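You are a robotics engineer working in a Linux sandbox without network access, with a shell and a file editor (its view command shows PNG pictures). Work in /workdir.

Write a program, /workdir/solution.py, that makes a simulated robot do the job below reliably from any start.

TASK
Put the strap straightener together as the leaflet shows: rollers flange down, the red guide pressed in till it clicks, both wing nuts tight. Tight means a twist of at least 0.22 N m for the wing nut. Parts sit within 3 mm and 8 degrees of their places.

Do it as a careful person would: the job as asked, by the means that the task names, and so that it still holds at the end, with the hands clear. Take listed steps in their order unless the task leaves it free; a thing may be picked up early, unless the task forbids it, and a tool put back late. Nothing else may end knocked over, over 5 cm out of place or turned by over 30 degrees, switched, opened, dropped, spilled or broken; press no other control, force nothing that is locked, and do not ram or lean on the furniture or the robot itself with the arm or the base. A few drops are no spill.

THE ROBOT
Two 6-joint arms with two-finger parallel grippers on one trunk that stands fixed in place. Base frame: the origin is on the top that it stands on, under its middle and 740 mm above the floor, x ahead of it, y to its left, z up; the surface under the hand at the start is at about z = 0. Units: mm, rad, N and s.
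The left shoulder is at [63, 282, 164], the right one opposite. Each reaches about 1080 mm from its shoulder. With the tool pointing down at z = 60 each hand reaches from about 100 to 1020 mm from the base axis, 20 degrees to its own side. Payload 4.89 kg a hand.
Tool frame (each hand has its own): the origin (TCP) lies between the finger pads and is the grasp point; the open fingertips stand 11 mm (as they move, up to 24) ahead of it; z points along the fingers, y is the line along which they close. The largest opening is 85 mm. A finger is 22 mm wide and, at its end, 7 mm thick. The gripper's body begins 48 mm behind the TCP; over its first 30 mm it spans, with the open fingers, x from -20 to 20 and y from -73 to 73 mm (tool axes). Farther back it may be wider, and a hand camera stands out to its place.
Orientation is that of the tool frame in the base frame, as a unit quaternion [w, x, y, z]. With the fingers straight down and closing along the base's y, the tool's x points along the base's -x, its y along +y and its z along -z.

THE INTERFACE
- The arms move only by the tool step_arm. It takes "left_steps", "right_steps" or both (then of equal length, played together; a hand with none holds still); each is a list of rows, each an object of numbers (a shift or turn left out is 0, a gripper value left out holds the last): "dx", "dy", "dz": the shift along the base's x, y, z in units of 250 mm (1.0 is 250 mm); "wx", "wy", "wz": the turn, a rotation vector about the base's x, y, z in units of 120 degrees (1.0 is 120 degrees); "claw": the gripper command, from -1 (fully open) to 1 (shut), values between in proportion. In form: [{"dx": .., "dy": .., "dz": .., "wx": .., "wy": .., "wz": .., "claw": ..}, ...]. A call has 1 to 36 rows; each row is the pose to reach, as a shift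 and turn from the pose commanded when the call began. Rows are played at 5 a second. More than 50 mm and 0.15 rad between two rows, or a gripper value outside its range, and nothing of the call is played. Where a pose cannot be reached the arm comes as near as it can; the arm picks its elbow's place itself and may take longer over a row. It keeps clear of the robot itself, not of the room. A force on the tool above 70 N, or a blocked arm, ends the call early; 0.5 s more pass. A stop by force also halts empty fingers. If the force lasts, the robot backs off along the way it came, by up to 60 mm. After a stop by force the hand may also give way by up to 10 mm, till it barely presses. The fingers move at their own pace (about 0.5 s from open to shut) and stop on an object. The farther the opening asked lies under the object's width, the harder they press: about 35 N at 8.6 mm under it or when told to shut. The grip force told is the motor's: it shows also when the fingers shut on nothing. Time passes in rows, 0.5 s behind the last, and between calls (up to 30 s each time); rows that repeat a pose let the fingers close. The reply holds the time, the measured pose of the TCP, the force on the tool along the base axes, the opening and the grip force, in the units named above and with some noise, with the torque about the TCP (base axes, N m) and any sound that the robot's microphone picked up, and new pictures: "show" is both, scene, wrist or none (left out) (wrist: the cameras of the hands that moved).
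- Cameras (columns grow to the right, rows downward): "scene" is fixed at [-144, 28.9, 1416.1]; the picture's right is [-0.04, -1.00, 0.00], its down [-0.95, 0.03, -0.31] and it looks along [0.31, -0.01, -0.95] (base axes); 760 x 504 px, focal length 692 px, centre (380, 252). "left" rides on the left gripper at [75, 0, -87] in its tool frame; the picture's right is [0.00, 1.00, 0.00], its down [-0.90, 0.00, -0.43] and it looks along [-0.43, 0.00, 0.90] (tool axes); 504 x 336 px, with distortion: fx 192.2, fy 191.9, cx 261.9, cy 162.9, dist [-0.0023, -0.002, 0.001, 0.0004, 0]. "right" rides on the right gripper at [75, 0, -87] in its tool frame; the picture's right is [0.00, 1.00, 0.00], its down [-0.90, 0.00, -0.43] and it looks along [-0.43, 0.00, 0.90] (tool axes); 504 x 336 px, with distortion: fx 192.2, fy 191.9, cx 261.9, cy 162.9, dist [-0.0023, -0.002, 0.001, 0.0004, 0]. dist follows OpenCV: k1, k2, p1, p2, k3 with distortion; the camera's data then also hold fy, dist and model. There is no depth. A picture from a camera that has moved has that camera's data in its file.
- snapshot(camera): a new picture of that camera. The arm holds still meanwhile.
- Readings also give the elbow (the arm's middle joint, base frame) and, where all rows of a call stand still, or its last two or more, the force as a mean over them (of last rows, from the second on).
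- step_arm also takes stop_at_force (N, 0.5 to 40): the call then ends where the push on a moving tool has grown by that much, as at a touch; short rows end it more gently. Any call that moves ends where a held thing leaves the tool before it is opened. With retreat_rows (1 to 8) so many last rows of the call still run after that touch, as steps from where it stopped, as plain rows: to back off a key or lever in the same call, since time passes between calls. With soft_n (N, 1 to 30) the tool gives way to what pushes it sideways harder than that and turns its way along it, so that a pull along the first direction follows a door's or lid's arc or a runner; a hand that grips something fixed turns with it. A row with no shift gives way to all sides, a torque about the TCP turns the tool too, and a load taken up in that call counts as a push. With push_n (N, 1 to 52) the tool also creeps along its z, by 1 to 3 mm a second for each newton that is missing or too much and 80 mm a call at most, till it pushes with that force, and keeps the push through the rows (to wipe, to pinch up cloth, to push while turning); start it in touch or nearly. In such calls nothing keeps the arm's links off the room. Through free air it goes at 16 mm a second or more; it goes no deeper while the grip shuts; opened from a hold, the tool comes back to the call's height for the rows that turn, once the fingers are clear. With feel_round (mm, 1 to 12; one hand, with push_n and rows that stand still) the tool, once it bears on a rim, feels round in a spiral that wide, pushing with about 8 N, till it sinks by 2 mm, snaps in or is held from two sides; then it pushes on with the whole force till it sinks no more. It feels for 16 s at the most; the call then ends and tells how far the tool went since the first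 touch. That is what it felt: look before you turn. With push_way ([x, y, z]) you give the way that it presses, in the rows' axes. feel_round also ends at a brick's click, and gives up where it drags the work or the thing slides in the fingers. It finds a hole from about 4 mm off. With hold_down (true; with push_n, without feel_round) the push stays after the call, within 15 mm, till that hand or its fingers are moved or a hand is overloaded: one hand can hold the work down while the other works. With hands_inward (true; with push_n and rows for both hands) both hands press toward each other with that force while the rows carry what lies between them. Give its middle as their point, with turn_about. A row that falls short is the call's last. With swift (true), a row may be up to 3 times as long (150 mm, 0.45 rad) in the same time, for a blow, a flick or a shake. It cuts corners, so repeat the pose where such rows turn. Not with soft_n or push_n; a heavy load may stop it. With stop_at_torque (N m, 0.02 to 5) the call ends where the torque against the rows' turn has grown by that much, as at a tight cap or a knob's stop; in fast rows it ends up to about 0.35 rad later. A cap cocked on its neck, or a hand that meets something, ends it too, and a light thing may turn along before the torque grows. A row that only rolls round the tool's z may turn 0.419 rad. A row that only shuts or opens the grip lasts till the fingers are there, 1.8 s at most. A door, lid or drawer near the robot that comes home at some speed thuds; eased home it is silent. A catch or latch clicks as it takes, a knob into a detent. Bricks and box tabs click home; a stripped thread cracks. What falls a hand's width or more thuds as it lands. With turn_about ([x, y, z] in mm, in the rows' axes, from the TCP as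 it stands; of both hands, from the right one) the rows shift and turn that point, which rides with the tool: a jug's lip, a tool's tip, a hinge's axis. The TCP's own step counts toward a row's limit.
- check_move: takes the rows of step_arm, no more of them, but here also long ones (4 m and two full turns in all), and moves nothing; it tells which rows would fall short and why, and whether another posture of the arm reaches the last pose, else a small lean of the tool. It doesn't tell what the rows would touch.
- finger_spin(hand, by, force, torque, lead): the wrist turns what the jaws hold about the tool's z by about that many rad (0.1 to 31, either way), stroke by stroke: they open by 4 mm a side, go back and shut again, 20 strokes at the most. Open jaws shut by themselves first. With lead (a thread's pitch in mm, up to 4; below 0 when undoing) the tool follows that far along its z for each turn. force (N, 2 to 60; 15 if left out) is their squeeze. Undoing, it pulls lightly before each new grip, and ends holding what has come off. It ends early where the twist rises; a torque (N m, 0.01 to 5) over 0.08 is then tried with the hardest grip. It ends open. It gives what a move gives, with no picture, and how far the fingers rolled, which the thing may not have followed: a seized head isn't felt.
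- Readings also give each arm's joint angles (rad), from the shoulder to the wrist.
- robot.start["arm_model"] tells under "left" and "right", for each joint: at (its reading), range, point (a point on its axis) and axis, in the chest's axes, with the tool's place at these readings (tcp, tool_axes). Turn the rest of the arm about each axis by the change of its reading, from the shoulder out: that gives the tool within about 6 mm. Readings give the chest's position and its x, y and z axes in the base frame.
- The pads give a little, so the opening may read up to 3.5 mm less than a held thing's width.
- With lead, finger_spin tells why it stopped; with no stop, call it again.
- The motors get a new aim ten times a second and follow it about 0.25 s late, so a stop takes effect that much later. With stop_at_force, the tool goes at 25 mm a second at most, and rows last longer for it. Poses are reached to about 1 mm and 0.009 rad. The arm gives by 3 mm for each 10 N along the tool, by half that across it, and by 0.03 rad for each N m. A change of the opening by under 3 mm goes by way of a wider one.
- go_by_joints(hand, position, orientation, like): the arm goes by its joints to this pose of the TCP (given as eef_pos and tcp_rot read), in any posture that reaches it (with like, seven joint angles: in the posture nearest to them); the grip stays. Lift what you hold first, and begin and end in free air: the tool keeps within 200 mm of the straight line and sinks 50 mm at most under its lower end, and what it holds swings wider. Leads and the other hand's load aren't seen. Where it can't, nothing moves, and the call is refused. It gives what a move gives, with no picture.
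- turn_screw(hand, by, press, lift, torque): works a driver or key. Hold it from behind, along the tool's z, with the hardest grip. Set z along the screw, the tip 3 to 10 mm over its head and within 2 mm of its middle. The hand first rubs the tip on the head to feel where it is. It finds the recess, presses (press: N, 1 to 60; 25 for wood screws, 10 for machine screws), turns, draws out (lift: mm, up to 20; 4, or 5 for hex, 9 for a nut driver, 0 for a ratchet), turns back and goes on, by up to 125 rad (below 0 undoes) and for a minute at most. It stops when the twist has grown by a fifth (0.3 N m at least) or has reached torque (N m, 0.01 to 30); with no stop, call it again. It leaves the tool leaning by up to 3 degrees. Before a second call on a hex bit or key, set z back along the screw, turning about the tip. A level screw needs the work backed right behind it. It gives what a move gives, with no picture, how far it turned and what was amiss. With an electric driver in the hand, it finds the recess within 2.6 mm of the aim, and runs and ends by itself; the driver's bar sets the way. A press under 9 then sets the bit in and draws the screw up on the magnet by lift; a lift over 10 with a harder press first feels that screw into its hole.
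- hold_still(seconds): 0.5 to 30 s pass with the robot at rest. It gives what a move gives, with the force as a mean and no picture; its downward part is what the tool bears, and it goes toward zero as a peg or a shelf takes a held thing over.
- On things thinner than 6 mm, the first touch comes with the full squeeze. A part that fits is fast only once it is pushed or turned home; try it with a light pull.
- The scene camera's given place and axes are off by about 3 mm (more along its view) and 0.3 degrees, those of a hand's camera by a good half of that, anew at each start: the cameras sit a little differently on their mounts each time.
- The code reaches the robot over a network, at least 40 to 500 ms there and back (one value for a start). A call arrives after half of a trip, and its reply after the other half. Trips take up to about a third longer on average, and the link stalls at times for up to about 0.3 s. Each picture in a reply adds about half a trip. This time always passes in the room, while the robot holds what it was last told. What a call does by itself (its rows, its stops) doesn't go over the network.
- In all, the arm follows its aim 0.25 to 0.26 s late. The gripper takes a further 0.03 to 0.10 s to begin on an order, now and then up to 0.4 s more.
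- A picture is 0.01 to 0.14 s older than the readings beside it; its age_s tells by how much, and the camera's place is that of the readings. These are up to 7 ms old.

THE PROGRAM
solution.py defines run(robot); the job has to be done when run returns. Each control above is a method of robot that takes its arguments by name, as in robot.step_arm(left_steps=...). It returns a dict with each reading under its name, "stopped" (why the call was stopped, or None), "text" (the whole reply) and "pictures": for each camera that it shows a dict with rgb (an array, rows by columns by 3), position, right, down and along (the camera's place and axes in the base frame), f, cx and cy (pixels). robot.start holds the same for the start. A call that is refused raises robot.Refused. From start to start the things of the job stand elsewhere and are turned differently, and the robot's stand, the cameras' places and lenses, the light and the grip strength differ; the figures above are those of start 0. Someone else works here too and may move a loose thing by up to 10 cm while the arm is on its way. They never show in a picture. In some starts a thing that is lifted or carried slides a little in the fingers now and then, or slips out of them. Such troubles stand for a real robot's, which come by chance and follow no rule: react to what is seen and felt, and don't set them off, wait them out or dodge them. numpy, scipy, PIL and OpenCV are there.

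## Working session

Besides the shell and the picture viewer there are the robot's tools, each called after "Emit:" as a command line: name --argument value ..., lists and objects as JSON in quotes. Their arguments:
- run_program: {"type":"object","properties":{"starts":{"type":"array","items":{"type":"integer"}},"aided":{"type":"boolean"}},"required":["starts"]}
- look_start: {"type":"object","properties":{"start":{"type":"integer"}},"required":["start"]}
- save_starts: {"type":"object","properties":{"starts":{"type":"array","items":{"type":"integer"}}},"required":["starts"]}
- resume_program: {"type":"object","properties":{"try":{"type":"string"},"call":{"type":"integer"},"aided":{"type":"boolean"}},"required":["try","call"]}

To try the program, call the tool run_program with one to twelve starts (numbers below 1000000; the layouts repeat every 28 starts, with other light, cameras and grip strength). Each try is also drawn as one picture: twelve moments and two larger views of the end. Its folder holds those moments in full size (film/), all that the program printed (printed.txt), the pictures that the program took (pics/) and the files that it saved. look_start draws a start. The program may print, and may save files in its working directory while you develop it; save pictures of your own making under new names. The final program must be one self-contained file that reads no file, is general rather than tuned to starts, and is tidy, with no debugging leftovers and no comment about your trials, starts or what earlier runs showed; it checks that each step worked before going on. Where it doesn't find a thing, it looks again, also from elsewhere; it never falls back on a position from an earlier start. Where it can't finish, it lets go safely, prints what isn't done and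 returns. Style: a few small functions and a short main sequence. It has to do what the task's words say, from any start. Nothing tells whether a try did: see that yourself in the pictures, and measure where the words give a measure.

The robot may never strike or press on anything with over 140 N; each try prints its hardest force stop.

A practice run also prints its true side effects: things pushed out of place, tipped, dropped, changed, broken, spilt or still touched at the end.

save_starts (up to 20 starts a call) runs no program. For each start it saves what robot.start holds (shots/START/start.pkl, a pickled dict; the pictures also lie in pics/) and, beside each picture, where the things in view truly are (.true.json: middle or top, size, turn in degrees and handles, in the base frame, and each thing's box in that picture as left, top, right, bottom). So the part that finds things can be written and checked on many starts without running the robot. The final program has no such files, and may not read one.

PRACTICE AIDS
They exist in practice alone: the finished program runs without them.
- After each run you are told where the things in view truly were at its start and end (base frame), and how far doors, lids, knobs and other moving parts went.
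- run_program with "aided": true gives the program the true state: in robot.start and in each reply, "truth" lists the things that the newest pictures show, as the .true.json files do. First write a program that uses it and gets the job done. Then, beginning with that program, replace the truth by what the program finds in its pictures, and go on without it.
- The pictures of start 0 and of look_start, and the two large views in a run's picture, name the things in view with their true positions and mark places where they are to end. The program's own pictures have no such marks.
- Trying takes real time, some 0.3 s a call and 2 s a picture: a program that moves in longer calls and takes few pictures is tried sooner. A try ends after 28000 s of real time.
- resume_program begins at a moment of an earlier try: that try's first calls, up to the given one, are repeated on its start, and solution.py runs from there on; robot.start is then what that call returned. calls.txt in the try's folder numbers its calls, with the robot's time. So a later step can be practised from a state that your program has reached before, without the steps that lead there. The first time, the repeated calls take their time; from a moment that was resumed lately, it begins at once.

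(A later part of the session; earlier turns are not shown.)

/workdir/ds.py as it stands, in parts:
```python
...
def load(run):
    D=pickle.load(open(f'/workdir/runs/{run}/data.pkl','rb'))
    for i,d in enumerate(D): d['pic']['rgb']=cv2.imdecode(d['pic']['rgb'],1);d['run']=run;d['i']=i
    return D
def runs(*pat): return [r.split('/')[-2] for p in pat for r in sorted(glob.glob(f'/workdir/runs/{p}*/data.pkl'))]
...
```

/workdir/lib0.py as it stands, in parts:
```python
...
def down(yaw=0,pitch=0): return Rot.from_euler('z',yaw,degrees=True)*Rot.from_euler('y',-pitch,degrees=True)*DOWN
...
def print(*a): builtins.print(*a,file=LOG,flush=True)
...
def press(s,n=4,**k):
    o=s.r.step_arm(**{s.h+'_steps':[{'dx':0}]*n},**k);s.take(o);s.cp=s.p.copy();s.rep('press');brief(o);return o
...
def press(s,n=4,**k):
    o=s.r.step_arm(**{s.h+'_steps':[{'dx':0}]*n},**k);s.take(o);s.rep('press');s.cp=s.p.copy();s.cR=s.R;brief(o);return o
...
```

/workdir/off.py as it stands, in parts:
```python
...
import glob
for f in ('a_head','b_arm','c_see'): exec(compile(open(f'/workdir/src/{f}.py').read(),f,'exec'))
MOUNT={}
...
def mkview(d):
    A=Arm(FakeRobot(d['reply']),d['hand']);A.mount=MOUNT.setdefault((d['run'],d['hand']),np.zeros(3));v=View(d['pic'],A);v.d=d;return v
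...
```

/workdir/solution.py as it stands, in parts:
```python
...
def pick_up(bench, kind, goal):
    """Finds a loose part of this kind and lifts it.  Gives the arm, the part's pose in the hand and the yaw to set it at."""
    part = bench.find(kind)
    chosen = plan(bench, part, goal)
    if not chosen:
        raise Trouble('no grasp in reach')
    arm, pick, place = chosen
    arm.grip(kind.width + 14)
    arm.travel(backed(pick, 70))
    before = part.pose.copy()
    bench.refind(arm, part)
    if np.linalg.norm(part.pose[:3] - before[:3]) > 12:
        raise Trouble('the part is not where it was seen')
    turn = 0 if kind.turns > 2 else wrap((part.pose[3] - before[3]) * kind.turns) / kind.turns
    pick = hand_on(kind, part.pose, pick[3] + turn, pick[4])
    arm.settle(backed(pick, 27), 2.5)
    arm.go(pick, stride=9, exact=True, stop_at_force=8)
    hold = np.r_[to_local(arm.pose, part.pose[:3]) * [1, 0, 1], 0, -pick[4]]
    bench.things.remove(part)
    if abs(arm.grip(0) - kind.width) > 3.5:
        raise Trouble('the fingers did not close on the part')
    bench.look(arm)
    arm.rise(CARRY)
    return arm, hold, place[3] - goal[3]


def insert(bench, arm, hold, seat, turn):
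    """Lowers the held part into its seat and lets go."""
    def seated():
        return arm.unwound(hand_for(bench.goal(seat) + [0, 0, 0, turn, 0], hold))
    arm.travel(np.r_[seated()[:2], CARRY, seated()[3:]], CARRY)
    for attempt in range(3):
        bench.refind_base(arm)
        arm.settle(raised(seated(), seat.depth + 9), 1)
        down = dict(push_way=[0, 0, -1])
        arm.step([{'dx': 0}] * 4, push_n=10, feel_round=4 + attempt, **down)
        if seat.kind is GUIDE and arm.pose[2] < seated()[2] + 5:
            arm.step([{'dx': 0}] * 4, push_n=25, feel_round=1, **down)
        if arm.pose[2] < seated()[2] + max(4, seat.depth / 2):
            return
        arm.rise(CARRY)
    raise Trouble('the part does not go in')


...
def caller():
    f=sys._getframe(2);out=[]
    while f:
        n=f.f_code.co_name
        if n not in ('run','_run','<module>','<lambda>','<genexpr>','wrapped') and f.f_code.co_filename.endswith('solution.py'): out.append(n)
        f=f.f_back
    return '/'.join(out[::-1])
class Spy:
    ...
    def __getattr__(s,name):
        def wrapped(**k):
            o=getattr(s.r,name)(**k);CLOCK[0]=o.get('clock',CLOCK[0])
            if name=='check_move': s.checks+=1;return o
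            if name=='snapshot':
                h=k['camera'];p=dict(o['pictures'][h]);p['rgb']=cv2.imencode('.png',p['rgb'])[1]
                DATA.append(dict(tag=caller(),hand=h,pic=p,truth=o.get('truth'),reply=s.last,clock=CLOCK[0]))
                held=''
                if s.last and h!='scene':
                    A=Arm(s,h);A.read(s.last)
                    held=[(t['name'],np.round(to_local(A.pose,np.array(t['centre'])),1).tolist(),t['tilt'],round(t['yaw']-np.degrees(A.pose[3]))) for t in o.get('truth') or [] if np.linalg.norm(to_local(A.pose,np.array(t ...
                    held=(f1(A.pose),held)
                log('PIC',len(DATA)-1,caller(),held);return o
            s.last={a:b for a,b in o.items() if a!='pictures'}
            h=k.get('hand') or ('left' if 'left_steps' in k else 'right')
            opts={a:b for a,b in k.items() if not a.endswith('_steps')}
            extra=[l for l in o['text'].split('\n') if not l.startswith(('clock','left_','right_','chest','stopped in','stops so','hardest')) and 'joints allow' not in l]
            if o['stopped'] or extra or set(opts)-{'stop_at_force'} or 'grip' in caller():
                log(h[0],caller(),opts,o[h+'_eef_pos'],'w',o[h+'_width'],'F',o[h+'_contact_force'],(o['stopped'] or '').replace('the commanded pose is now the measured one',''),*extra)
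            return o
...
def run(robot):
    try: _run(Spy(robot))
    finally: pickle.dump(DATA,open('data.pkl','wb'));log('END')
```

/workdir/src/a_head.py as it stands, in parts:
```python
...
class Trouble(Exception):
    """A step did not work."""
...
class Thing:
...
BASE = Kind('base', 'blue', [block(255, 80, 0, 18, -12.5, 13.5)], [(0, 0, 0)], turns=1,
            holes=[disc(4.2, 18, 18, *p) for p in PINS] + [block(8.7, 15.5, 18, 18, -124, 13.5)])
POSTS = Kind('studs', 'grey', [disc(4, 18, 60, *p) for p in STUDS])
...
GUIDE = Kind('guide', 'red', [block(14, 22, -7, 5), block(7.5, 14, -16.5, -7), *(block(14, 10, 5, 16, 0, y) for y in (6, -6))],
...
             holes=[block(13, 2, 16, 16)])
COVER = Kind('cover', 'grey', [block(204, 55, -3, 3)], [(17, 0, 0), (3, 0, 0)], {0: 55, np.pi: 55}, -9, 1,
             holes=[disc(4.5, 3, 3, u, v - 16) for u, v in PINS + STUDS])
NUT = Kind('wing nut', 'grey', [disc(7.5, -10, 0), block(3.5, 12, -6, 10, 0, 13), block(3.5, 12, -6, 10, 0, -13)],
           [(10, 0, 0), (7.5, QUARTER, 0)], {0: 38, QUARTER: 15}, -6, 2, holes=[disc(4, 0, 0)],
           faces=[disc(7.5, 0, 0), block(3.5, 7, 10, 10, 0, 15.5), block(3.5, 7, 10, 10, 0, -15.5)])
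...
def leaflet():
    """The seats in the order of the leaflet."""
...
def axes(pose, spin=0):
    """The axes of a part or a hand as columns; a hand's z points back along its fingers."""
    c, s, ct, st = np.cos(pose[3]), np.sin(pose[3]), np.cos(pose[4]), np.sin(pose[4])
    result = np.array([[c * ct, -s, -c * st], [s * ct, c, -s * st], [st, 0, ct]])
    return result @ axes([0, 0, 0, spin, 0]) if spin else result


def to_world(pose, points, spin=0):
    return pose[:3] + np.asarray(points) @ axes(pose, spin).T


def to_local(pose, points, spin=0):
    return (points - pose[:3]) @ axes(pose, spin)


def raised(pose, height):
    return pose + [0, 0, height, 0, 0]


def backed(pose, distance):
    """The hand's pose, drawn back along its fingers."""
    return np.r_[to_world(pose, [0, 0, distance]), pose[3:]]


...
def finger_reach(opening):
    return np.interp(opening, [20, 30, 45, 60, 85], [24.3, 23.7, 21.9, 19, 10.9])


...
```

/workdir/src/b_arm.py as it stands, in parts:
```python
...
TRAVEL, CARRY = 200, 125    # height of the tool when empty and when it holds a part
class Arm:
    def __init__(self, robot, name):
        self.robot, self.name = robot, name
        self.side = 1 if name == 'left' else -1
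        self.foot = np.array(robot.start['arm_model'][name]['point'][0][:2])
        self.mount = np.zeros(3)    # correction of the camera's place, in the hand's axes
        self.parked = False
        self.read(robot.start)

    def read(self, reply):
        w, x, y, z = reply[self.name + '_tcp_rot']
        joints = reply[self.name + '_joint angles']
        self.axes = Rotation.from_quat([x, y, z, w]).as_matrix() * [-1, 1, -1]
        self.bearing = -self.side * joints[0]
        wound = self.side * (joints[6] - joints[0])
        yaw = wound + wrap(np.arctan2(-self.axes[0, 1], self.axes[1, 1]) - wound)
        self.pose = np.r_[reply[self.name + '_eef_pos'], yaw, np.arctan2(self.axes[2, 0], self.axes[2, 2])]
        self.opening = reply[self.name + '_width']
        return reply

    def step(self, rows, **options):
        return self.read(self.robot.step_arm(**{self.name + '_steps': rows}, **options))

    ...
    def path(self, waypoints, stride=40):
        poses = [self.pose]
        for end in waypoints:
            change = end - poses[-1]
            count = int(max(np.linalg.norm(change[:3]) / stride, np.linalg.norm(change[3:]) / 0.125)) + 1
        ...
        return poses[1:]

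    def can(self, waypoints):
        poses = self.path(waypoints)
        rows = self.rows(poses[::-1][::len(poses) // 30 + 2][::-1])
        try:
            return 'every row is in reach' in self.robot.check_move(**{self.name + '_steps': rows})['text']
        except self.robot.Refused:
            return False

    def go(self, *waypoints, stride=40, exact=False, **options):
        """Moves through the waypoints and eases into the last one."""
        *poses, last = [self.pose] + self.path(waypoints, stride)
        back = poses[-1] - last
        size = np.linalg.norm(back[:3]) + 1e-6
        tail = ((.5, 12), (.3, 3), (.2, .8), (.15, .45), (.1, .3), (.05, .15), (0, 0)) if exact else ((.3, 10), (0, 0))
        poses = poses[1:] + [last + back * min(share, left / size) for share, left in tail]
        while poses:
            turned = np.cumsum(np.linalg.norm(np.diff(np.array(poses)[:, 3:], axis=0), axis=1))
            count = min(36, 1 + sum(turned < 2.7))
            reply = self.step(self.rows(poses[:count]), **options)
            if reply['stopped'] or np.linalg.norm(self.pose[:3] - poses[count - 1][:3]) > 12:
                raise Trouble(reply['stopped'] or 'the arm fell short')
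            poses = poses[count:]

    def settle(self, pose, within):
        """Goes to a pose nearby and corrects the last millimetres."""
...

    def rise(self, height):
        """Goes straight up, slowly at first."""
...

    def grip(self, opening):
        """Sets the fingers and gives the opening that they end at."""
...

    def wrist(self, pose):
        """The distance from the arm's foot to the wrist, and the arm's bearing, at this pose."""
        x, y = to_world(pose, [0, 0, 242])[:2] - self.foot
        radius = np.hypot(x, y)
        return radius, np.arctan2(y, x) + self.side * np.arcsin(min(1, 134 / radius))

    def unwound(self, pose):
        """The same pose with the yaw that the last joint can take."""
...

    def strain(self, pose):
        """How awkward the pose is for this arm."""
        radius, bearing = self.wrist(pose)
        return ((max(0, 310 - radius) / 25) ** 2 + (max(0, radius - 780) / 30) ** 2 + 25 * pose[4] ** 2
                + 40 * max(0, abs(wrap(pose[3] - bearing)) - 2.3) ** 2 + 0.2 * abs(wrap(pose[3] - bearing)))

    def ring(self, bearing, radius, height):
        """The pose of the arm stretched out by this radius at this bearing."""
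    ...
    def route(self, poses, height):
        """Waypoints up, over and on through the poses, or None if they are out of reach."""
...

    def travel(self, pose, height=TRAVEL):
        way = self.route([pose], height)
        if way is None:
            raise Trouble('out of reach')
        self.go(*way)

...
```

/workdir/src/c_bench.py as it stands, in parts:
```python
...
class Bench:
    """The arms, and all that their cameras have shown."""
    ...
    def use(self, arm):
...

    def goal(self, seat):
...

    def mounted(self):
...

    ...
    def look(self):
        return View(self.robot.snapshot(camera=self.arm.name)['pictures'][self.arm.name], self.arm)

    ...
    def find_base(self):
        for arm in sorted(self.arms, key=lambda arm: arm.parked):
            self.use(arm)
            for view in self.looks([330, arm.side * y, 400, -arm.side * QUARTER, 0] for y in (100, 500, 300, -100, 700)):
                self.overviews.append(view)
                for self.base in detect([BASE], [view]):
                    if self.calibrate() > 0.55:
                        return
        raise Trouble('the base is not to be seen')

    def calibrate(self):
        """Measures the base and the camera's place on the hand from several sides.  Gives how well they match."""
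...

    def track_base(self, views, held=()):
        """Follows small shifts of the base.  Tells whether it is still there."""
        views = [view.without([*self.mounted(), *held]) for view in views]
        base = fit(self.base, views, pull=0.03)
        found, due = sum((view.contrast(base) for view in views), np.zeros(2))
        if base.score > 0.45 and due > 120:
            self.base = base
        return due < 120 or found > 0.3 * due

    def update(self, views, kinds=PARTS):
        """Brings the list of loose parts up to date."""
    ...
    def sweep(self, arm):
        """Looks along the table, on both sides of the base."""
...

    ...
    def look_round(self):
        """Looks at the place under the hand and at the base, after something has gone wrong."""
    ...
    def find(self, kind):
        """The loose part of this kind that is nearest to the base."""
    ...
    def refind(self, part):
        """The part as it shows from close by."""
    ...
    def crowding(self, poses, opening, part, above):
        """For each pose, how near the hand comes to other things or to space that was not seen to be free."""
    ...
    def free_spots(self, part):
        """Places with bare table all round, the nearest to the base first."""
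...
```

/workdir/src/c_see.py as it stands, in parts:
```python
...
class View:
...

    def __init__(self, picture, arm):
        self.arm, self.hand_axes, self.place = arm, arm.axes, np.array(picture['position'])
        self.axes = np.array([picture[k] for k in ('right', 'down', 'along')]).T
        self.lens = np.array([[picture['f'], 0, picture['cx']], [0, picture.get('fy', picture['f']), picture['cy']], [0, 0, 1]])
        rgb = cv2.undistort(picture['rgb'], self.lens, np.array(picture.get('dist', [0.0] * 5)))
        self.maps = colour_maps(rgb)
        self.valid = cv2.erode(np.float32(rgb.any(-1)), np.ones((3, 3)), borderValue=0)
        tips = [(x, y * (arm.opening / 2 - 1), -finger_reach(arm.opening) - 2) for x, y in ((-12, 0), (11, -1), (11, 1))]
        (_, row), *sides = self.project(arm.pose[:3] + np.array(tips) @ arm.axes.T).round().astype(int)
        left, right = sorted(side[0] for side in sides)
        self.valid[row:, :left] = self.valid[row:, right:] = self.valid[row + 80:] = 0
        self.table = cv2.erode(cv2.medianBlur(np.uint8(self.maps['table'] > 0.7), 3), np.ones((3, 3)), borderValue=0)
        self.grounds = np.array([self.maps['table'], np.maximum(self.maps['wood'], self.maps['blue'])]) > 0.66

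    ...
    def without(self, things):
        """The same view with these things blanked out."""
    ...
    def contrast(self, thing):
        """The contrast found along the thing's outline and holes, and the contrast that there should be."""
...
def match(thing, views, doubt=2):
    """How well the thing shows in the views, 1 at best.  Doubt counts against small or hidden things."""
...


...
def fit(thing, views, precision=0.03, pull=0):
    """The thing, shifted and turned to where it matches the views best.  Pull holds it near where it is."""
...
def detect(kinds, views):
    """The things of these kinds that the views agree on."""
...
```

```bash
cd /workdir; cat > src/d_job.py <<'EOF'


# ---------------------------------------------------------------- choosing grasps

TILTS = np.arange(-5, 6) * np.pi / 16


@dataclass
class Move:
    """A way to take a part to its seat or, with no seat, to a better position on the table."""
    part: Thing
    seat: Seat
    width: float        # of the part between the fingers
    hold: np.ndarray    # the part's pose in the hand
    pick: tuple         # the hand's pose at the part
    place: tuple        # the hand's pose at the goal
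    crowding: float


def facings(part, spin):
    """The yaws of a hand that grips the part at this spin, by the tilt that the part has as seen from that hand."""
    yaw, tilt = part.pose[3:]
    if part.lying:
        return [(tilt, [yaw]), (-tilt, [yaw + np.pi])] if spin == part.spin else []
    yaws = yaw - spin + np.arange(part.kind.turns) * 2 * np.pi / part.kind.turns
    return [(0, yaws)] if part.upright else [(np.pi, yaws), (-np.pi, yaws)]


def hand_on(part, yaw, lean, tilt, width):
    """The hand's pose that grips the part, whose tilt seen from the hand is lean."""
    bite = part.kind.bite + max(0, 11 * abs(np.sin(lean - tilt)) - 3)
    tips = to_world(np.r_[part.pose[:3], yaw, lean], [0, 0, bite if abs(lean) < 3 else -bite])
    tips[2] = max(tips[2], part.floor + 0.5 + 11 * abs(np.sin(tilt)))
    return backed(np.r_[tips, yaw, tilt], finger_reach(width))


def hand_for(goal, hold):
    """The hand's pose that brings the held part to the goal."""
    pose = goal - np.r_[0, 0, 0, hold[3:]]
    pose[:3] -= axes(pose) @ hold[:3]
    return pose


def seat_goals(bench, seat, spin):
    count = 24 if seat.kind is NUT else seat.kind.turns
    return [bench.goal(seat).pose + [0, 0, 0, k * 2 * np.pi / count - spin, 0] for k in range(count)]


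def table_goals(kind, spots, spin, lean):
    """A part is stood upright, one quarter turn at a time; an axle would not stand, and is laid down."""
    lay = kind is AXLE or abs(lean) > 3
    height, tilt, _ = next(rest for rest in kind.rests[1:] if rest[2] == spin) if lay else kind.rests[-(kind is COVER)]
    return [np.r_[spot[:2], height, yaw, np.copysign(tilt, lean)] for spot in spots for yaw in np.arange(12) * np.pi / 6]


def moves(bench, part, seat):
    kind, spots = part.kind, None if seat else bench.free_spots(part)[:4]
    for spin, width in kind.grips.items():
        for lean, yaws in facings(part, spin):
            goals = seat_goals(bench, seat, spin) if seat else table_goals(kind, spots, spin, lean)
            for tilt in TILTS if goals else ():
                if abs(tilt + goals[0][4] - lean) > 1.07 or (seat and kind is NUT and (tilt or spin)):
                    continue
                picks = [hand_on(part, yaw, lean, tilt, width) for yaw in yaws]
                hold = np.r_[to_local(picks[0], part.pose[:3]), 0, lean - tilt]
                places = [hand_for(goal, hold) for goal in goals]
                ends = [[(tuple(pose), cost) for pose, cost in zip(poses, bench.crowding(poses, width + spare, part, above))
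                         if cost < 100] for poses, spare, above in ((picks, 14, 0), (places, 5, 75))]
                yield from (Move(part, seat, width, hold, pick, place, a + b) for pick, a in ends[0] for place, b in ends[1])


def ranked(arm, options):
    """The moves that may suit this arm with their costs, the best first."""
    strain = lru_cache(None)(lambda pose: arm.strain(np.array(pose)))
    yaw = lru_cache(None)(lambda pose: arm.unwound(np.array(pose))[3])
    costs = [(move.crowding + strain(move.pick) + strain(move.place) + 6 * arm.parked
              + 0.3 * (abs(yaw(move.pick) - arm.pose[3]) + abs(yaw(move.place) - yaw(move.pick))), move) for move in options]
    return sorted((pair for pair in costs if pair[0] < 120), key=lambda pair: pair[0])


def plan(bench, part, seat):
    """The best move that is in reach; the arm for it is made ready."""
    for target in (seat, None) if part.upright or part.kind is AXLE else (None,):
        options = list(moves(bench, part, target))
        choices = [(arm, ranked(arm, options)) for arm in bench.arms]
        for arm, choice in sorted((pair for pair in choices if pair[1]), key=lambda pair: pair[1][0][0]):
            bench.use(arm)
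            can_pick = lru_cache(None)(lambda pose: arm.route([backed(np.array(pose), 70), np.array(pose)], TRAVEL))
            can_place = lru_cache(None)(lambda pose: arm.route([raised(np.array(pose), 60), np.array(pose)], TRAVEL))
            for _, move in choice:
                if can_pick(move.pick) and can_place(move.place):
                    return replace(move, pick=arm.unwound(np.array(move.pick)), place=np.array(move.place))
    bench.misses.append(part.pose[:2])
    raise Trouble('no grasp is in reach')


# ---------------------------------------------------------------- the steps

def approach(bench, part, seat, *distances):
    """Plans a move for the part and brings the open hand to these distances from it."""
    move = plan(bench, part, seat)
    if not bench.arm.calibrated:
        bench.calibrate()
    bench.arm.grip(move.width + 14)
    bench.arm.travel([backed(move.pick, distance) for distance in distances])
    return move


def pick_up(bench, seat):
    """Finds a part for the seat, looks at it closely and lifts it."""
    part = bench.find(seat.kind)
    approach(bench, part, seat, 70)
    move = approach(bench, bench.refind(part), seat, 70, 27)
    arm, part = bench.arm, fit(move.part, [bench.look()], pull=0.01)
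    bench.things.remove(move.part)
    bench.misses.append(part.pose[:2])
    if part.score < 0.25:
        raise Trouble('the part has gone')
    move.pick += part.pose - move.part.pose
    arm.settle(backed(move.pick, 27), 2.5)
    arm.go(move.pick, stride=9, exact=True, slack=3, stop_at_force=8)
    move.hold[:3] = to_local(arm.pose, part.pose[:3]) * [1, 0, 1]
    if abs(arm.grip(0) - move.width) > 4:
        raise Trouble('the fingers did not close on the part')
    arm.rise(CARRY)
    bench.misses.pop()
    return move


def set_down(arm, pose):
    """Lowers the held part till it touches."""
    arm.travel([raised(pose, 14)], CARRY)
    arm.go(raised(pose, -2), stride=4, slack=16, stop_at_force=3)


def insert(bench, move):
    """Lowers the held part into its seat, feeling for it."""
    arm, seat = bench.arm, move.seat
    turn = move.place[3] - bench.goal(seat).pose[3]
    arm.travel([np.r_[move.place[:2], CARRY, move.place[3:]]], CARRY)
    for attempt in range(3):
        held = Thing(seat.kind, np.r_[to_world(arm.pose, move.hold[:3]), arm.pose[3], 0], -turn)
        if not bench.track_base([bench.look()], [held, replace(held, pose=raised(held.pose, -7))]):
            raise Trouble('the base is not where it was')
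        seated = arm.unwound(hand_for(bench.goal(seat).pose + [0, 0, 0, turn, 0], move.hold))
        arm.settle(raised(seated, seat.depth + 11), 1)
        told = arm.press(10, 4 + attempt)
        short = arm.pose[2] - seated[2]
        home = short < max(4, seat.depth / 2) or (short < 9 and 'it sank' in told)
        if home and seat.kind is GUIDE:
            told += arm.press(25, 1)
            home = 'snap' in told or arm.pose[2] < seated[2] - 1
        if home:
            return
        arm.rise(CARRY)
    raise Trouble('the part does not go in')


def tighten(arm):
    for _ in range(3):
        reply = arm.read(arm.robot.finger_spin(hand=arm.name, by=25, lead=1.25, torque=0.3))
        if 'rose to the torque' in (reply['stopped'] or ''):
            return
    raise Trouble('the nut does not come tight')


def let_go(arm):
    arm.grip(arm.opening + 5)
    if arm.pose[2] < CARRY - 5:
        arm.rise(CARRY)


def handle(bench, seat):
    """Takes a part to the seat, or one step nearer to it."""
    move = pick_up(bench, seat)
    arm = bench.arm
    if not move.seat:
        return set_down(arm, move.place)
    try:
        insert(bench, move)
    except Trouble:
        if arm.opening > move.width - 4:
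            arm.rise(CARRY)
            set_down(arm, move.pick)
        raise
    if seat.kind is NUT:
        tighten(arm)
    let_go(arm)
    seat.filled = True
    bench.track_base([bench.look()])


def fill(bench, seat):
    for attempt in range(10):
        try:
            if attempt:
                let_go(bench.arm)
                bench.look_round()
            handle(bench, seat)
        except (Trouble, bench.robot.Refused) as trouble:
            print(f'{seat.kind.name}: {trouble}')
        if seat.filled:
            return


def run(robot):
    bench = Bench(robot)
    try:
        bench.find_base()
        bench.sweep(bench.arm)
        for seat in bench.seats:
            fill(bench, seat)
            if not seat.filled:
                break
        let_go(bench.arm)
        bench.arm.rise(170)
    except (Trouble, robot.Refused) as trouble:
        print(trouble)
    missing = [seat.kind.name for seat in bench.seats if not seat.filled]
    print('Not mounted: ' + ', '.join(missing) if missing else 'The straightener is put together.')
EOF
python3 - <<'EOF'
s=open('/workdir/src/b_arm.py').read()
s=s.replace("        self.parked = False\n        self.read(robot.start)","        self.calibrated = self.parked = False\n        self.read(robot.start)")
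s=s.replace('''    def go(self, *waypoints, stride=40, exact=False, **options):
        """Moves through the waypoints and eases into the last one."""''','''    def go(self, *waypoints, stride=40, exact=False, slack=0, **options):
        """Moves through the waypoints and eases into the last one; it may be stopped as far as slack before that."""''')
s=s.replace('''            if reply['stopped'] or np.linalg''','''            if reply['stopped'] and np.linalg.norm(self.pose[:3] - last[:3]) < slack:
                return
            if reply['stopped'] or np.linalg''')
s=s.replace('''    def wrist(self, pose):''','''    def press(self, force, radius):
        """Presses down, feeling round for a hole.  Gives what was felt and heard."""
        reply = self.step([{'dx': 0}] * 4, push_n=force, feel_round=radius, push_way=[0, 0, -1])
        if 'left the tool' in reply['text']:
            raise Trouble(reply['stopped'])
        return reply['text']

    def wrist(self, pose):''')
s=s.replace('''        radius, bearing = self.wrist(pose)
        return ((max(0, 310 - radius) / 25) ** 2 + (max(0, radius - 780) / 30) ** 2 + 25 * pose[4] ** 2
''','''        radius, bearing = self.wrist(pose)
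        height = pose[2] + 242 * np.cos(pose[4]) - max(0, np.linalg.norm(pose[:2] - self.foot) - radius) / 2
        return ((max(0, 310 - radius) / 25) ** 2 + (max(0, radius - 780) / 30) ** 2
                + (max(0, 130 - height) / 7) ** 2 + 25 * pose[4] ** 2
''')
s=s.replace('''    def travel(self, pose, height=TRAVEL):
        way = self.route([pose], height)''','''    def travel(self, poses, height=TRAVEL):
        way = self.route(poses, height)''')
open('/workdir/src/b_arm.py','w').write(s)
EOF
cat > src/z_dev.py <<'EOF'

import pickle,sys,time
LOG=open('log.txt','w');DATA=[];CLOCK=[0];B=[]
def log(*a): print('%6.1f'%CLOCK[0],*a,file=LOG,flush=True)
def f1(a): return np.round(np.r_[a[:3],np.degrees(a[3:])],1).tolist()
def ds(t): return '%s(%.0f,%.0f,%.0f y%.0f t%.0f s%.0f) %.2f'%(t.kind.name[:3],*t.pose[:3],*np.degrees(t.pose[3:]),np.degrees(t.spin),t.score)
def caller():
    f=sys._getframe(2);out=[]
    while f:
        n=f.f_code.co_name
        if n not in ('run','_run','<module>','<lambda>','<genexpr>','<listcomp>','wrapped','fill','handle','w') and f.f_code.co_filename.endswith('solution.py'): out.append(n)
        f=f.f_back
    return '/'.join(out[::-1])
class Spy:
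    def __init__(s,r): s.r=r;s.start=r.start;s.Refused=r.Refused;s.last={};s.checks=0
    def __getattr__(s,name):
        def wrapped(**k):
            o=getattr(s.r,name)(**k);CLOCK[0]=o.get('clock',CLOCK[0])
            if name=='check_move': s.checks+=1;return o
            if name=='snapshot':
                h=k['camera'];p=dict(o['pictures'][h]);p['rgb']=cv2.imencode('.png',p['rgb'])[1];b=B[0]
                DATA.append(dict(tag=caller(),hand=h,pic=p,truth=o.get('truth'),reply=s.last,clock=CLOCK[0],mount=b.arm.mount.copy(),base=b.base and b.base.pose.copy(),filled=[x.filled for x in b.seats]))
                held=[(t['name'],np.round(to_local(b.arm.pose,np.array(t['centre'])),1).tolist(),t['tilt']) for t in o.get('truth') or [] if np.linalg.norm(to_local(b.arm.pose,np.array(t['centre']))-[0,0,-20])<25]
                log('PIC',len(DATA)-1,caller(),f1(b.arm.pose),*held);return o
            s.last={a:b for a,b in o.items() if a!='pictures'}
            h=k.get('hand') or ('left' if 'left_steps' in k else 'right')
            opts={a:b for a,b in k.items() if not a.endswith('_steps') and a not in ('push_way','hand')}
            extra=[l for l in o['text'].split('\n') if not l.startswith(('clock','left_','right_','chest','stopped in','stops so','hardest')) and 'joints allow' not in l]
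            if o['stopped'] or extra or set(opts)-{'stop_at_force'} or 'pick_up/grip' in caller():
                log(h[0],caller(),opts,o[h+'_eef_pos'],'w',o[h+'_width'],'F',o[h+'_contact_force'],(o['stopped'] or '').replace('the commanded pose is now the measured one',''),*extra,'T',o[h+'_torque'])
            return o
        return wrapped
def spy(owner,name,after):
    f=getattr(owner,name) if owner else globals()[name]
    def w(*a,**k): r=f(*a,**k);after(r,*a);return r
    setattr(owner,name,w) if owner else globals().update({name:w})
spy(Bench,'__init__',lambda r,b,*a:B.append(b))
spy(Trouble,'__init__',lambda r,t,*a:log('TROUBLE',caller(),*a))
def _p(m,b,part,seat): log('PLAN',ds(part),b.arm.name,'seat' if m.seat else 'RELAY',f1(m.pick),f1(m.place),'w',m.width,'crowd %.0f'%m.crowding,'checks',b.robot.checks);b.robot.checks=0
spy(None,'plan',_p)
spy(Bench,'calibrate',lambda r,b:log('CALIB',b.arm.name,round(r,2),b.arm.mount.round(1),f1(b.base.pose)))
spy(Bench,'track_base',lambda r,b,*a:log('TRACK',r,round(b.base.score,2),f1(b.base.pose)))
spy(Bench,'scan',lambda r,b,*a:log('THINGS',*[ds(t) for t in b.things]))
spy(None,'fit',lambda r,t,*a:caller()=='pick_up' and log('FINE',ds(r),np.round(r.pose-t.pose,2)[[0,1,3]]))
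_run=run
def run(robot):
    try: _run(Spy(robot))
    finally: pickle.dump(DATA,open('data.pkl','wb'));log('END')
EOF
cat > mk <<'EOF'
#!/bin/sh
cd /workdir; cat src/a_head.py src/b_arm.py src/c_see.py src/c_bench.py src/d_job.py > final.py; cp final.py solution.py; for f in "$@"; do cat src/$f.py >> solution.py; done; (cd /tmp; python3 -c "import sys;sys.path.insert(0,'/workdir');import solution"); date
EOF
./mk z_dev; sed -i "s/for f in ('a_head','b_arm','c_see')/for f in ('a_head','b_arm','c_see','c_bench','d_job')/" off.py
cat > t12.py <<'EOF'
from off import *
import sys,pickle
M=pickle.load(open('mounts.pkl','rb'))
for r in ds.runs(*sys.argv[1:]):
    D=ds.load(r);v=mkview(D[0]);t0=time.time();f=detect([BASE],[v]);tb=M[r][1]
    MOUNT[r,'left']=M[r][0];seats=leaflet();out=[];n=0
    for d in D:
        if d['hand']!='left' or not d['tag'].endswith('refind_base/look'): 
            n+=d['tag']=='fill/refind_base/look';continue
        v=mkview(d);ins='insert' in d['tag'];n+=not ins;b=Thing(BASE,tb.copy())
        g=lambda s:Thing(s.kind,np.r_[to_world(tb,s.at),tb[3:]]);mounted=[Thing(POSTS,tb)]+[g(s) for s in seats[:n]]
        if ins and n<16: k=seats[n].kind;mounted+=[Thing(k,np.r_[to_world(v.arm.pose,[0,0,-24.3-k.bite-z]),v.arm.pose[3],0]) for z in (0,7)]
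        w=v.without(mounted);x=fit(b,[w],pull=.03);e=x.pose-tb;fo,du=w.contrast(x)
        out.append((n,ins,x.score,du,np.linalg.norm(e[:2]),np.degrees(e[3]),match(g(seats[n-1]),[v.without(mounted[:1]*0)]) if not ins else np.nan))
    a=np.array(out);print(r,[(np.round(x.pose-tb,2)[[0,1,3]].tolist(),round(float(x.score),2)) for x in f],'| track min score %.2f due %.0f..%.0f err max %.1f yaw %.2f'%(a[:,2].min(),a[:,3].min(),a[:,3].max(),a[:,4].max(),abs(a[:,5]).max()))
    print('     seen',' '.join('%d:%.2f'%(x[0],x[6]) for x in out if not x[1]))
EOF
python3 t12.py 017 018 019 | cut -c1-200
```

```text
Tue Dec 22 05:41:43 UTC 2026
017_start0 [([-0.85, -0.8, -0.0], 0.78)] | track min score -0.00 due 0..524 err max 1.3 yaw 0.18
     seen 1:0.71 2:0.68 3:0.77 4:0.76 5:0.70 6:0.57 7:0.60 8:0.50 9:0.63 10:0.53 11:0.15 12:0.19 13:0.73
018_start15 [] | track min score -0.00 due 0..736 err max 2.3 yaw 0.49
     seen 1:0.67 2:0.71 3:0.70 4:0.77 5:0.73 6:0.61 7:0.57 8:0.57 9:0.61 10:0.53 11:0.13 12:0.32 13:0.48 14:0.49 15:0.19 16:0.02
018_start23 [([-1.73, 4.14, 0.0], 0.91)] | track min score 0.60 due 266..493 err max 1.5 yaw 0.15
     seen 1:0.81 2:0.83 3:0.79 4:0.84 5:0.80 6:0.68 7:0.69 8:0.67 9:0.69
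018_start3 [([0.37, -1.06, -0.0], 0.9)] | track min score 0.77 due 327..494 err max 2.0 yaw 0.24
     seen 1:0.69 2:0.68 3:0.72 4:0.68 5:0.65 6:0.66 7:0.59 8:0.58 9:0.61 10:0.60 11:0.34 12:0.23
018_start9 [([21.3, 28.18, 3.14], 0.82)] | track min score 0.88 due 318..468 err max 0.3 yaw 0.04
     seen 1:0.74 2:0.71 3:0.69 4:0.72
019_start1 [([-1.52, -4.22, -0.0], 0.86)] | track min score 0.88 due 387..419 err max 0.4 yaw 0.09
     seen 1:0.69 2:0.66 3:0.70
019_start10 [([-1.2, 1.26, 0.0], 0.88)] | track min score -0.00 due 0..523 err max 0.9 yaw 0.14
     seen 1:0.71 2:0.67 3:0.63 4:0.77 5:0.67 6:0.64 7:0.69 8:0.63 9:0.64 10:0.49 11:0.18 12:0.18 13:0.81 14:0.60 15:0.25 16:0.29
019_start11 [([-6.62, -2.03, 0.0], 0.86)] | track min score -0.00 due 0..712 err max 1.7 yaw 0.24
     seen 1:0.59 2:0.55 3:0.57 4:0.68 8:0.57 9:0.70 10:0.58 11:0.07 12:0.17 13:0.76 14:0.46 15:0.20 16:0.21
019_start12 [([0.44, 0.8, -0.0], 0.81)] | track min score 0.85 due 343..464 err max 1.1 yaw 0.05
     seen 1:0.53 2:0.72 3:0.57 4:0.67
019_start13 [([-1.92, 0.06, 0.0], 0.88)] | track min score 0.76 due 356..485 err max 0.4 yaw 0.06
     seen 1:0.83 2:0.86 3:0.86 4:0.69
019_start19 [([-3.58, 1.62, 0.0], 0.93)] | track min score 0.87 due 196..539 err max 1.0 yaw 0.07
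     seen 1:0.72 2:0.76 10:0.61 11:0.38 12:0.18
019_start2 [([-3.22, -1.61, -0.0], 0.88)] | track min score -0.00 due 0..601 err max 1.1 yaw 0.16
     seen 1:0.79 2:0.82 3:0.79 4:0.80 9:0.62 10:0.57 11:0.19 12:0.13 13:0.54 14:0.66 15:0.29 16:0.28
019_start4 [([2.0, -1.11, -0.0], 0.87)] | track min score 0.89 due 360..403 err max 0.3 yaw 0.05
     seen 1:0.64 2:0.59 3:0.74
019_start5 [([-0.71, 4.03, -0.0], 0.87)] | track min score 0.89 due 291..475 err max 0.6 yaw 0.10
     seen 1:0.68 2:0.71
019_start6 [([0.15, -1.21, 0.0], 0.9)] | track min score 0.88 due 389..527 err max 0.7 yaw 0.11
     seen 1:0.74 2:0.70 3:0.67 4:0.72 12:0.20
019_start7 [([-2.59, -1.93, 0.0], 0.84)] | track min score 0.81 due 335..469 err max 0.4 yaw 0.06
     seen 1:0.66 2:0.71 3:0.72
019_start8 [([-0.8, -0.22, 0.0], 0.9)] | track min score 0.87 due 333..550 err max 0.8 yaw 0.16
     seen 1:0.65 2:0.73 3:0.69 4:0.75 5:0.71 6:0.67 7:0.69 8:0.61 9:0.67
```

```bash
cd /workdir && ls && cat mk && wc -l src/*.py && cat src/a_head.py
```

```text
ba0.py
collect.py
ds.py
final.py
geo.py
lg
lib0.py
mk
mont.py
mounts.pkl
off.py
pics
runs
shots
sm
solution.py
src
start0
t1.py
t10.py
t11.py
t12.py
t2.py
t3.py
t4.py
t5.py
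t6.py
t7.py
t8.py
t9.py
v
#!/bin/sh
cd /workdir; cat src/a_head.py src/b_arm.py src/c_see.py src/c_bench.py src/d_job.py > final.py; cp final.py solution.py; for f in "$@"; do cat src/$f.py >> solution.py; done; (cd /tmp; python3 -c "import sys;sys.path.insert(0,'/workdir');import solution"); date
  164 src/a_head.py
  147 src/b_arm.py
  121 src/c_aid.py
  166 src/c_bench.py
  207 src/c_see.py
  220 src/d_job.py
   23 src/t_park.py
   48 src/z_dev.py
 1096 total
"""Assembles the strap straightener.

A pose is [x, y, z, yaw, tilt] in the robot's base frame: a turn about the vertical, then one about the
line along which the fingers close.  Lengths are in mm.
"""
from copy import copy
from dataclasses import dataclass, replace
from functools import lru_cache

import cv2
import numpy as np
from scipy.optimize import minimize
from scipy.spatial.transform import Rotation

QUARTER = np.pi / 2


class Trouble(Exception):
    """A step did not work."""


# ---------------------------------------------------------------- the kit

def disc(radius, bottom, top, x=0, y=0):
    return x, y, 0, 0, radius, bottom, top


def block(length, width, bottom, top, x=0, y=0):
    return x, y, length / 2, width / 2, 0, bottom, top


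@dataclass(eq=False)
class Kind:
    """A part, described about its middle."""
    name: str
    colour: str
    solids: list            # discs and blocks
    rests: list = ()        # height, tilt and spin in which it can lie; the first is upright
    grips: dict = None      # spin -> width between the fingers
    bite: float = 0         # height of the fingertips on the part
    turns: int = 24         # number of yaws in which it is alike
    holes: list = ()
    faces: list = None      # polished steel shows its own colour on these upward faces only


@dataclass(eq=False)
class Thing:
    kind: Kind
    pose: np.ndarray
    spin: float = 0         # turn about its own z
    floor: float = 0        # height of what it lies on
    score: float = 0

    @property
    def upright(self):
        return abs(self.pose[4]) < 0.6

    @property
    def lying(self):
        return abs(np.sin(self.pose[4])) > 0.56


@dataclass(eq=False)
class Seat:
    kind: Kind
    at: tuple               # the part's middle, from the middle hole of the base
    depth: float            # how far the part sinks on its way in
    filled: bool = False


PINS = [(-56, 0), (-28, 27), (0, 0), (28, 27), (56, 0)]
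STUDS = [(-88, 32.5), (88, 32.5)]
BASE = Kind('base', 'blue', [block(255, 80, 0, 18, -12.5, 13.5)], [(0, 0, 0)], turns=1,
            holes=[disc(4.2, 18, 18, *p) for p in PINS] + [block(8.7, 15.5, 18, 18, -124, 13.5)])
POSTS = Kind('studs', 'grey', [disc(4, 18, 60, *p) for p in STUDS])
FEET = Kind('robot', 'grey', [disc(55, 0, 900), disc(85, 0, 240, 60, 420), disc(85, 0, 240, 60, -420)])
AXLE = Kind('axle', 'grey', [disc(4, -23, 23)], [(10, 0, 0), (4, QUARTER, 0)], {0: 8}, 2, faces=[disc(3.8, 22, 23)])
ORANGE, WHITE = (Kind(name, colour, [disc(15.5, -10.5, 10.5), disc(17, -10.5, -8)],
                      [(10.5, 0, 0), (16.3, QUARTER + 0.08, 0), (10.5, np.pi, 0)], {0: 31}, -2.5,
                      holes=[disc(4.3, z, z) for z in (10.5, -10.5)])
                 for name, colour in (('orange roller', 'orange'), ('white roller', 'grey')))
SPACER = Kind('spacer', 'brass', [disc(8, -11, 11)], [(11, 0, 0), (8, QUARTER, 0)], {0: 16}, -3,
              holes=[disc(4.3, z, z) for z in (11, -11)])
GUIDE = Kind('guide', 'red', [block(14, 22, -7, 5), block(7.5, 14, -16.5, -7), *(block(14, 10, 5, 16, 0, y) for y in (6, -6))],
             [(16.5, 0, 0), (7, QUARTER, 0), (11, QUARTER, QUARTER), (16.5, np.pi, 0)], {0: 22, QUARTER: 14}, -1.5, 2,
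             holes=[block(13, 2, 16, 16)])
COVER = Kind('cover', 'grey', [block(204, 55, -3, 3)], [(17, 0, 0), (3, 0, 0)], {0: 55, np.pi: 55}, -9, 1,
             holes=[disc(4.5, 3, 3, u, v - 16) for u, v in PINS + STUDS])
NUT = Kind('wing nut', 'grey', [disc(7.5, -10, 0), block(3.5, 12, -6, 10, 0, 13), block(3.5, 12, -6, 10, 0, -13)],
           [(10, 0, 0), (7.5, QUARTER, 0)], {0: 38, QUARTER: 15}, -6, 2, holes=[disc(4, 0, 0)],
           faces=[disc(7.5, 0, 0), block(3.5, 7, 10, 10, 0, 15.5), block(3.5, 7, 10, 10, 0, -15.5)])
PARTS = [COVER, ORANGE, WHITE, GUIDE, SPACER, NUT, AXLE]


def leaflet():
    """The seats in the order of the leaflet."""
    return ([Seat(AXLE, (u, v, 30), 11) for u, v in PINS]
            + [Seat(ORANGE if v else WHITE, (u, v, 28.5), 35) for u, v in PINS]
            + [Seat(SPACER, (u, v, 29), 42) for u, v in STUDS]
            + [Seat(GUIDE, (-124, 13.5, 25), 9.5), Seat(COVER, (0, 16, 43), 20)]
            + [Seat(NUT, (u, v, 64), 6) for u, v in STUDS])


# ---------------------------------------------------------------- geometry

def wrap(angle):
    return (angle + np.pi) % (2 * np.pi) - np.pi


def axes(pose, spin=0):
    """The axes of a part or a hand as columns; a hand's z points back along its fingers."""
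    c, s, ct, st = np.cos(pose[3]), np.sin(pose[3]), np.cos(pose[4]), np.sin(pose[4])
    result = np.array([[c * ct, -s, -c * st], [s * ct, c, -s * st], [st, 0, ct]])
    return result @ axes([0, 0, 0, spin, 0]) if spin else result


def to_world(pose, points, spin=0):
    return pose[:3] + np.asarray(points) @ axes(pose, spin).T


def to_local(pose, points, spin=0):
    return (points - pose[:3]) @ axes(pose, spin)


def raised(pose, height):
    return pose + [0, 0, height, 0, 0]


def backed(pose, distance):
    """The hand's pose, drawn back along its fingers."""
    return np.r_[to_world(pose, [0, 0, distance]), pose[3:]]


@lru_cache(None)
def corners(solids):
    """Points round the lower and upper edge of each solid."""
    angle = (np.arange(20) + 0.5) * np.pi / 10
    way = np.c_[np.cos(angle), np.sin(angle)]
    return np.array([[(*point, z) for point in [x, y] + np.sign(way) * [dx, dy] + radius * way for z in ends]
                     for x, y, dx, dy, radius, *ends in solids])


def gap(thing, points):
    """The distance from each point to the thing."""
    p = to_local(thing.pose, points, thing.spin)[..., None, :]
    s = np.array(thing.kind.solids)
    sideways = np.linalg.norm(np.maximum(abs(p[..., :2] - s[:, :2]) - s[:, 2:4], 0), axis=-1) - s[:, 4]
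    return np.maximum(sideways, np.maximum(s[:, 5] - p[..., 2], p[..., 2] - s[:, 6])).min(-1)


def finger_reach(opening):
    return np.interp(opening, [20, 30, 45, 60, 85], [24.3, 23.7, 21.9, 19, 10.9])


def hand_points(opening):
    """Points on the fingers, the gripper's body, its camera and the wrist, in the hand's axes."""
    half = [(x, opening / 2 + back, up - finger_reach(opening)) for x in (-11, 0, 11)
            for up, back in ((0, 0), (0, 7.5), (11, 7.5), (22, 7.5), (31, 16), (40, 25), (48, 33), (60, 42))]
    half += [(x, y, z) for x in (-24, 24) for y in (20, 45, 68 + opening / 8) for z in (48, 78)]
    half += [(x, 25, z) for x, z in ((-98, 74), (-75, 84), (-110, 100), (-90, 125))]
    half += [(r * np.cos(a), r * np.sin(a), z) for a in np.linspace(0.3, 2.84, 5)
             for r, z in ((48, 100), (52, 150), (62, 220))]
    return np.vstack([half, np.array(half) * [1, -1, 1]])
```

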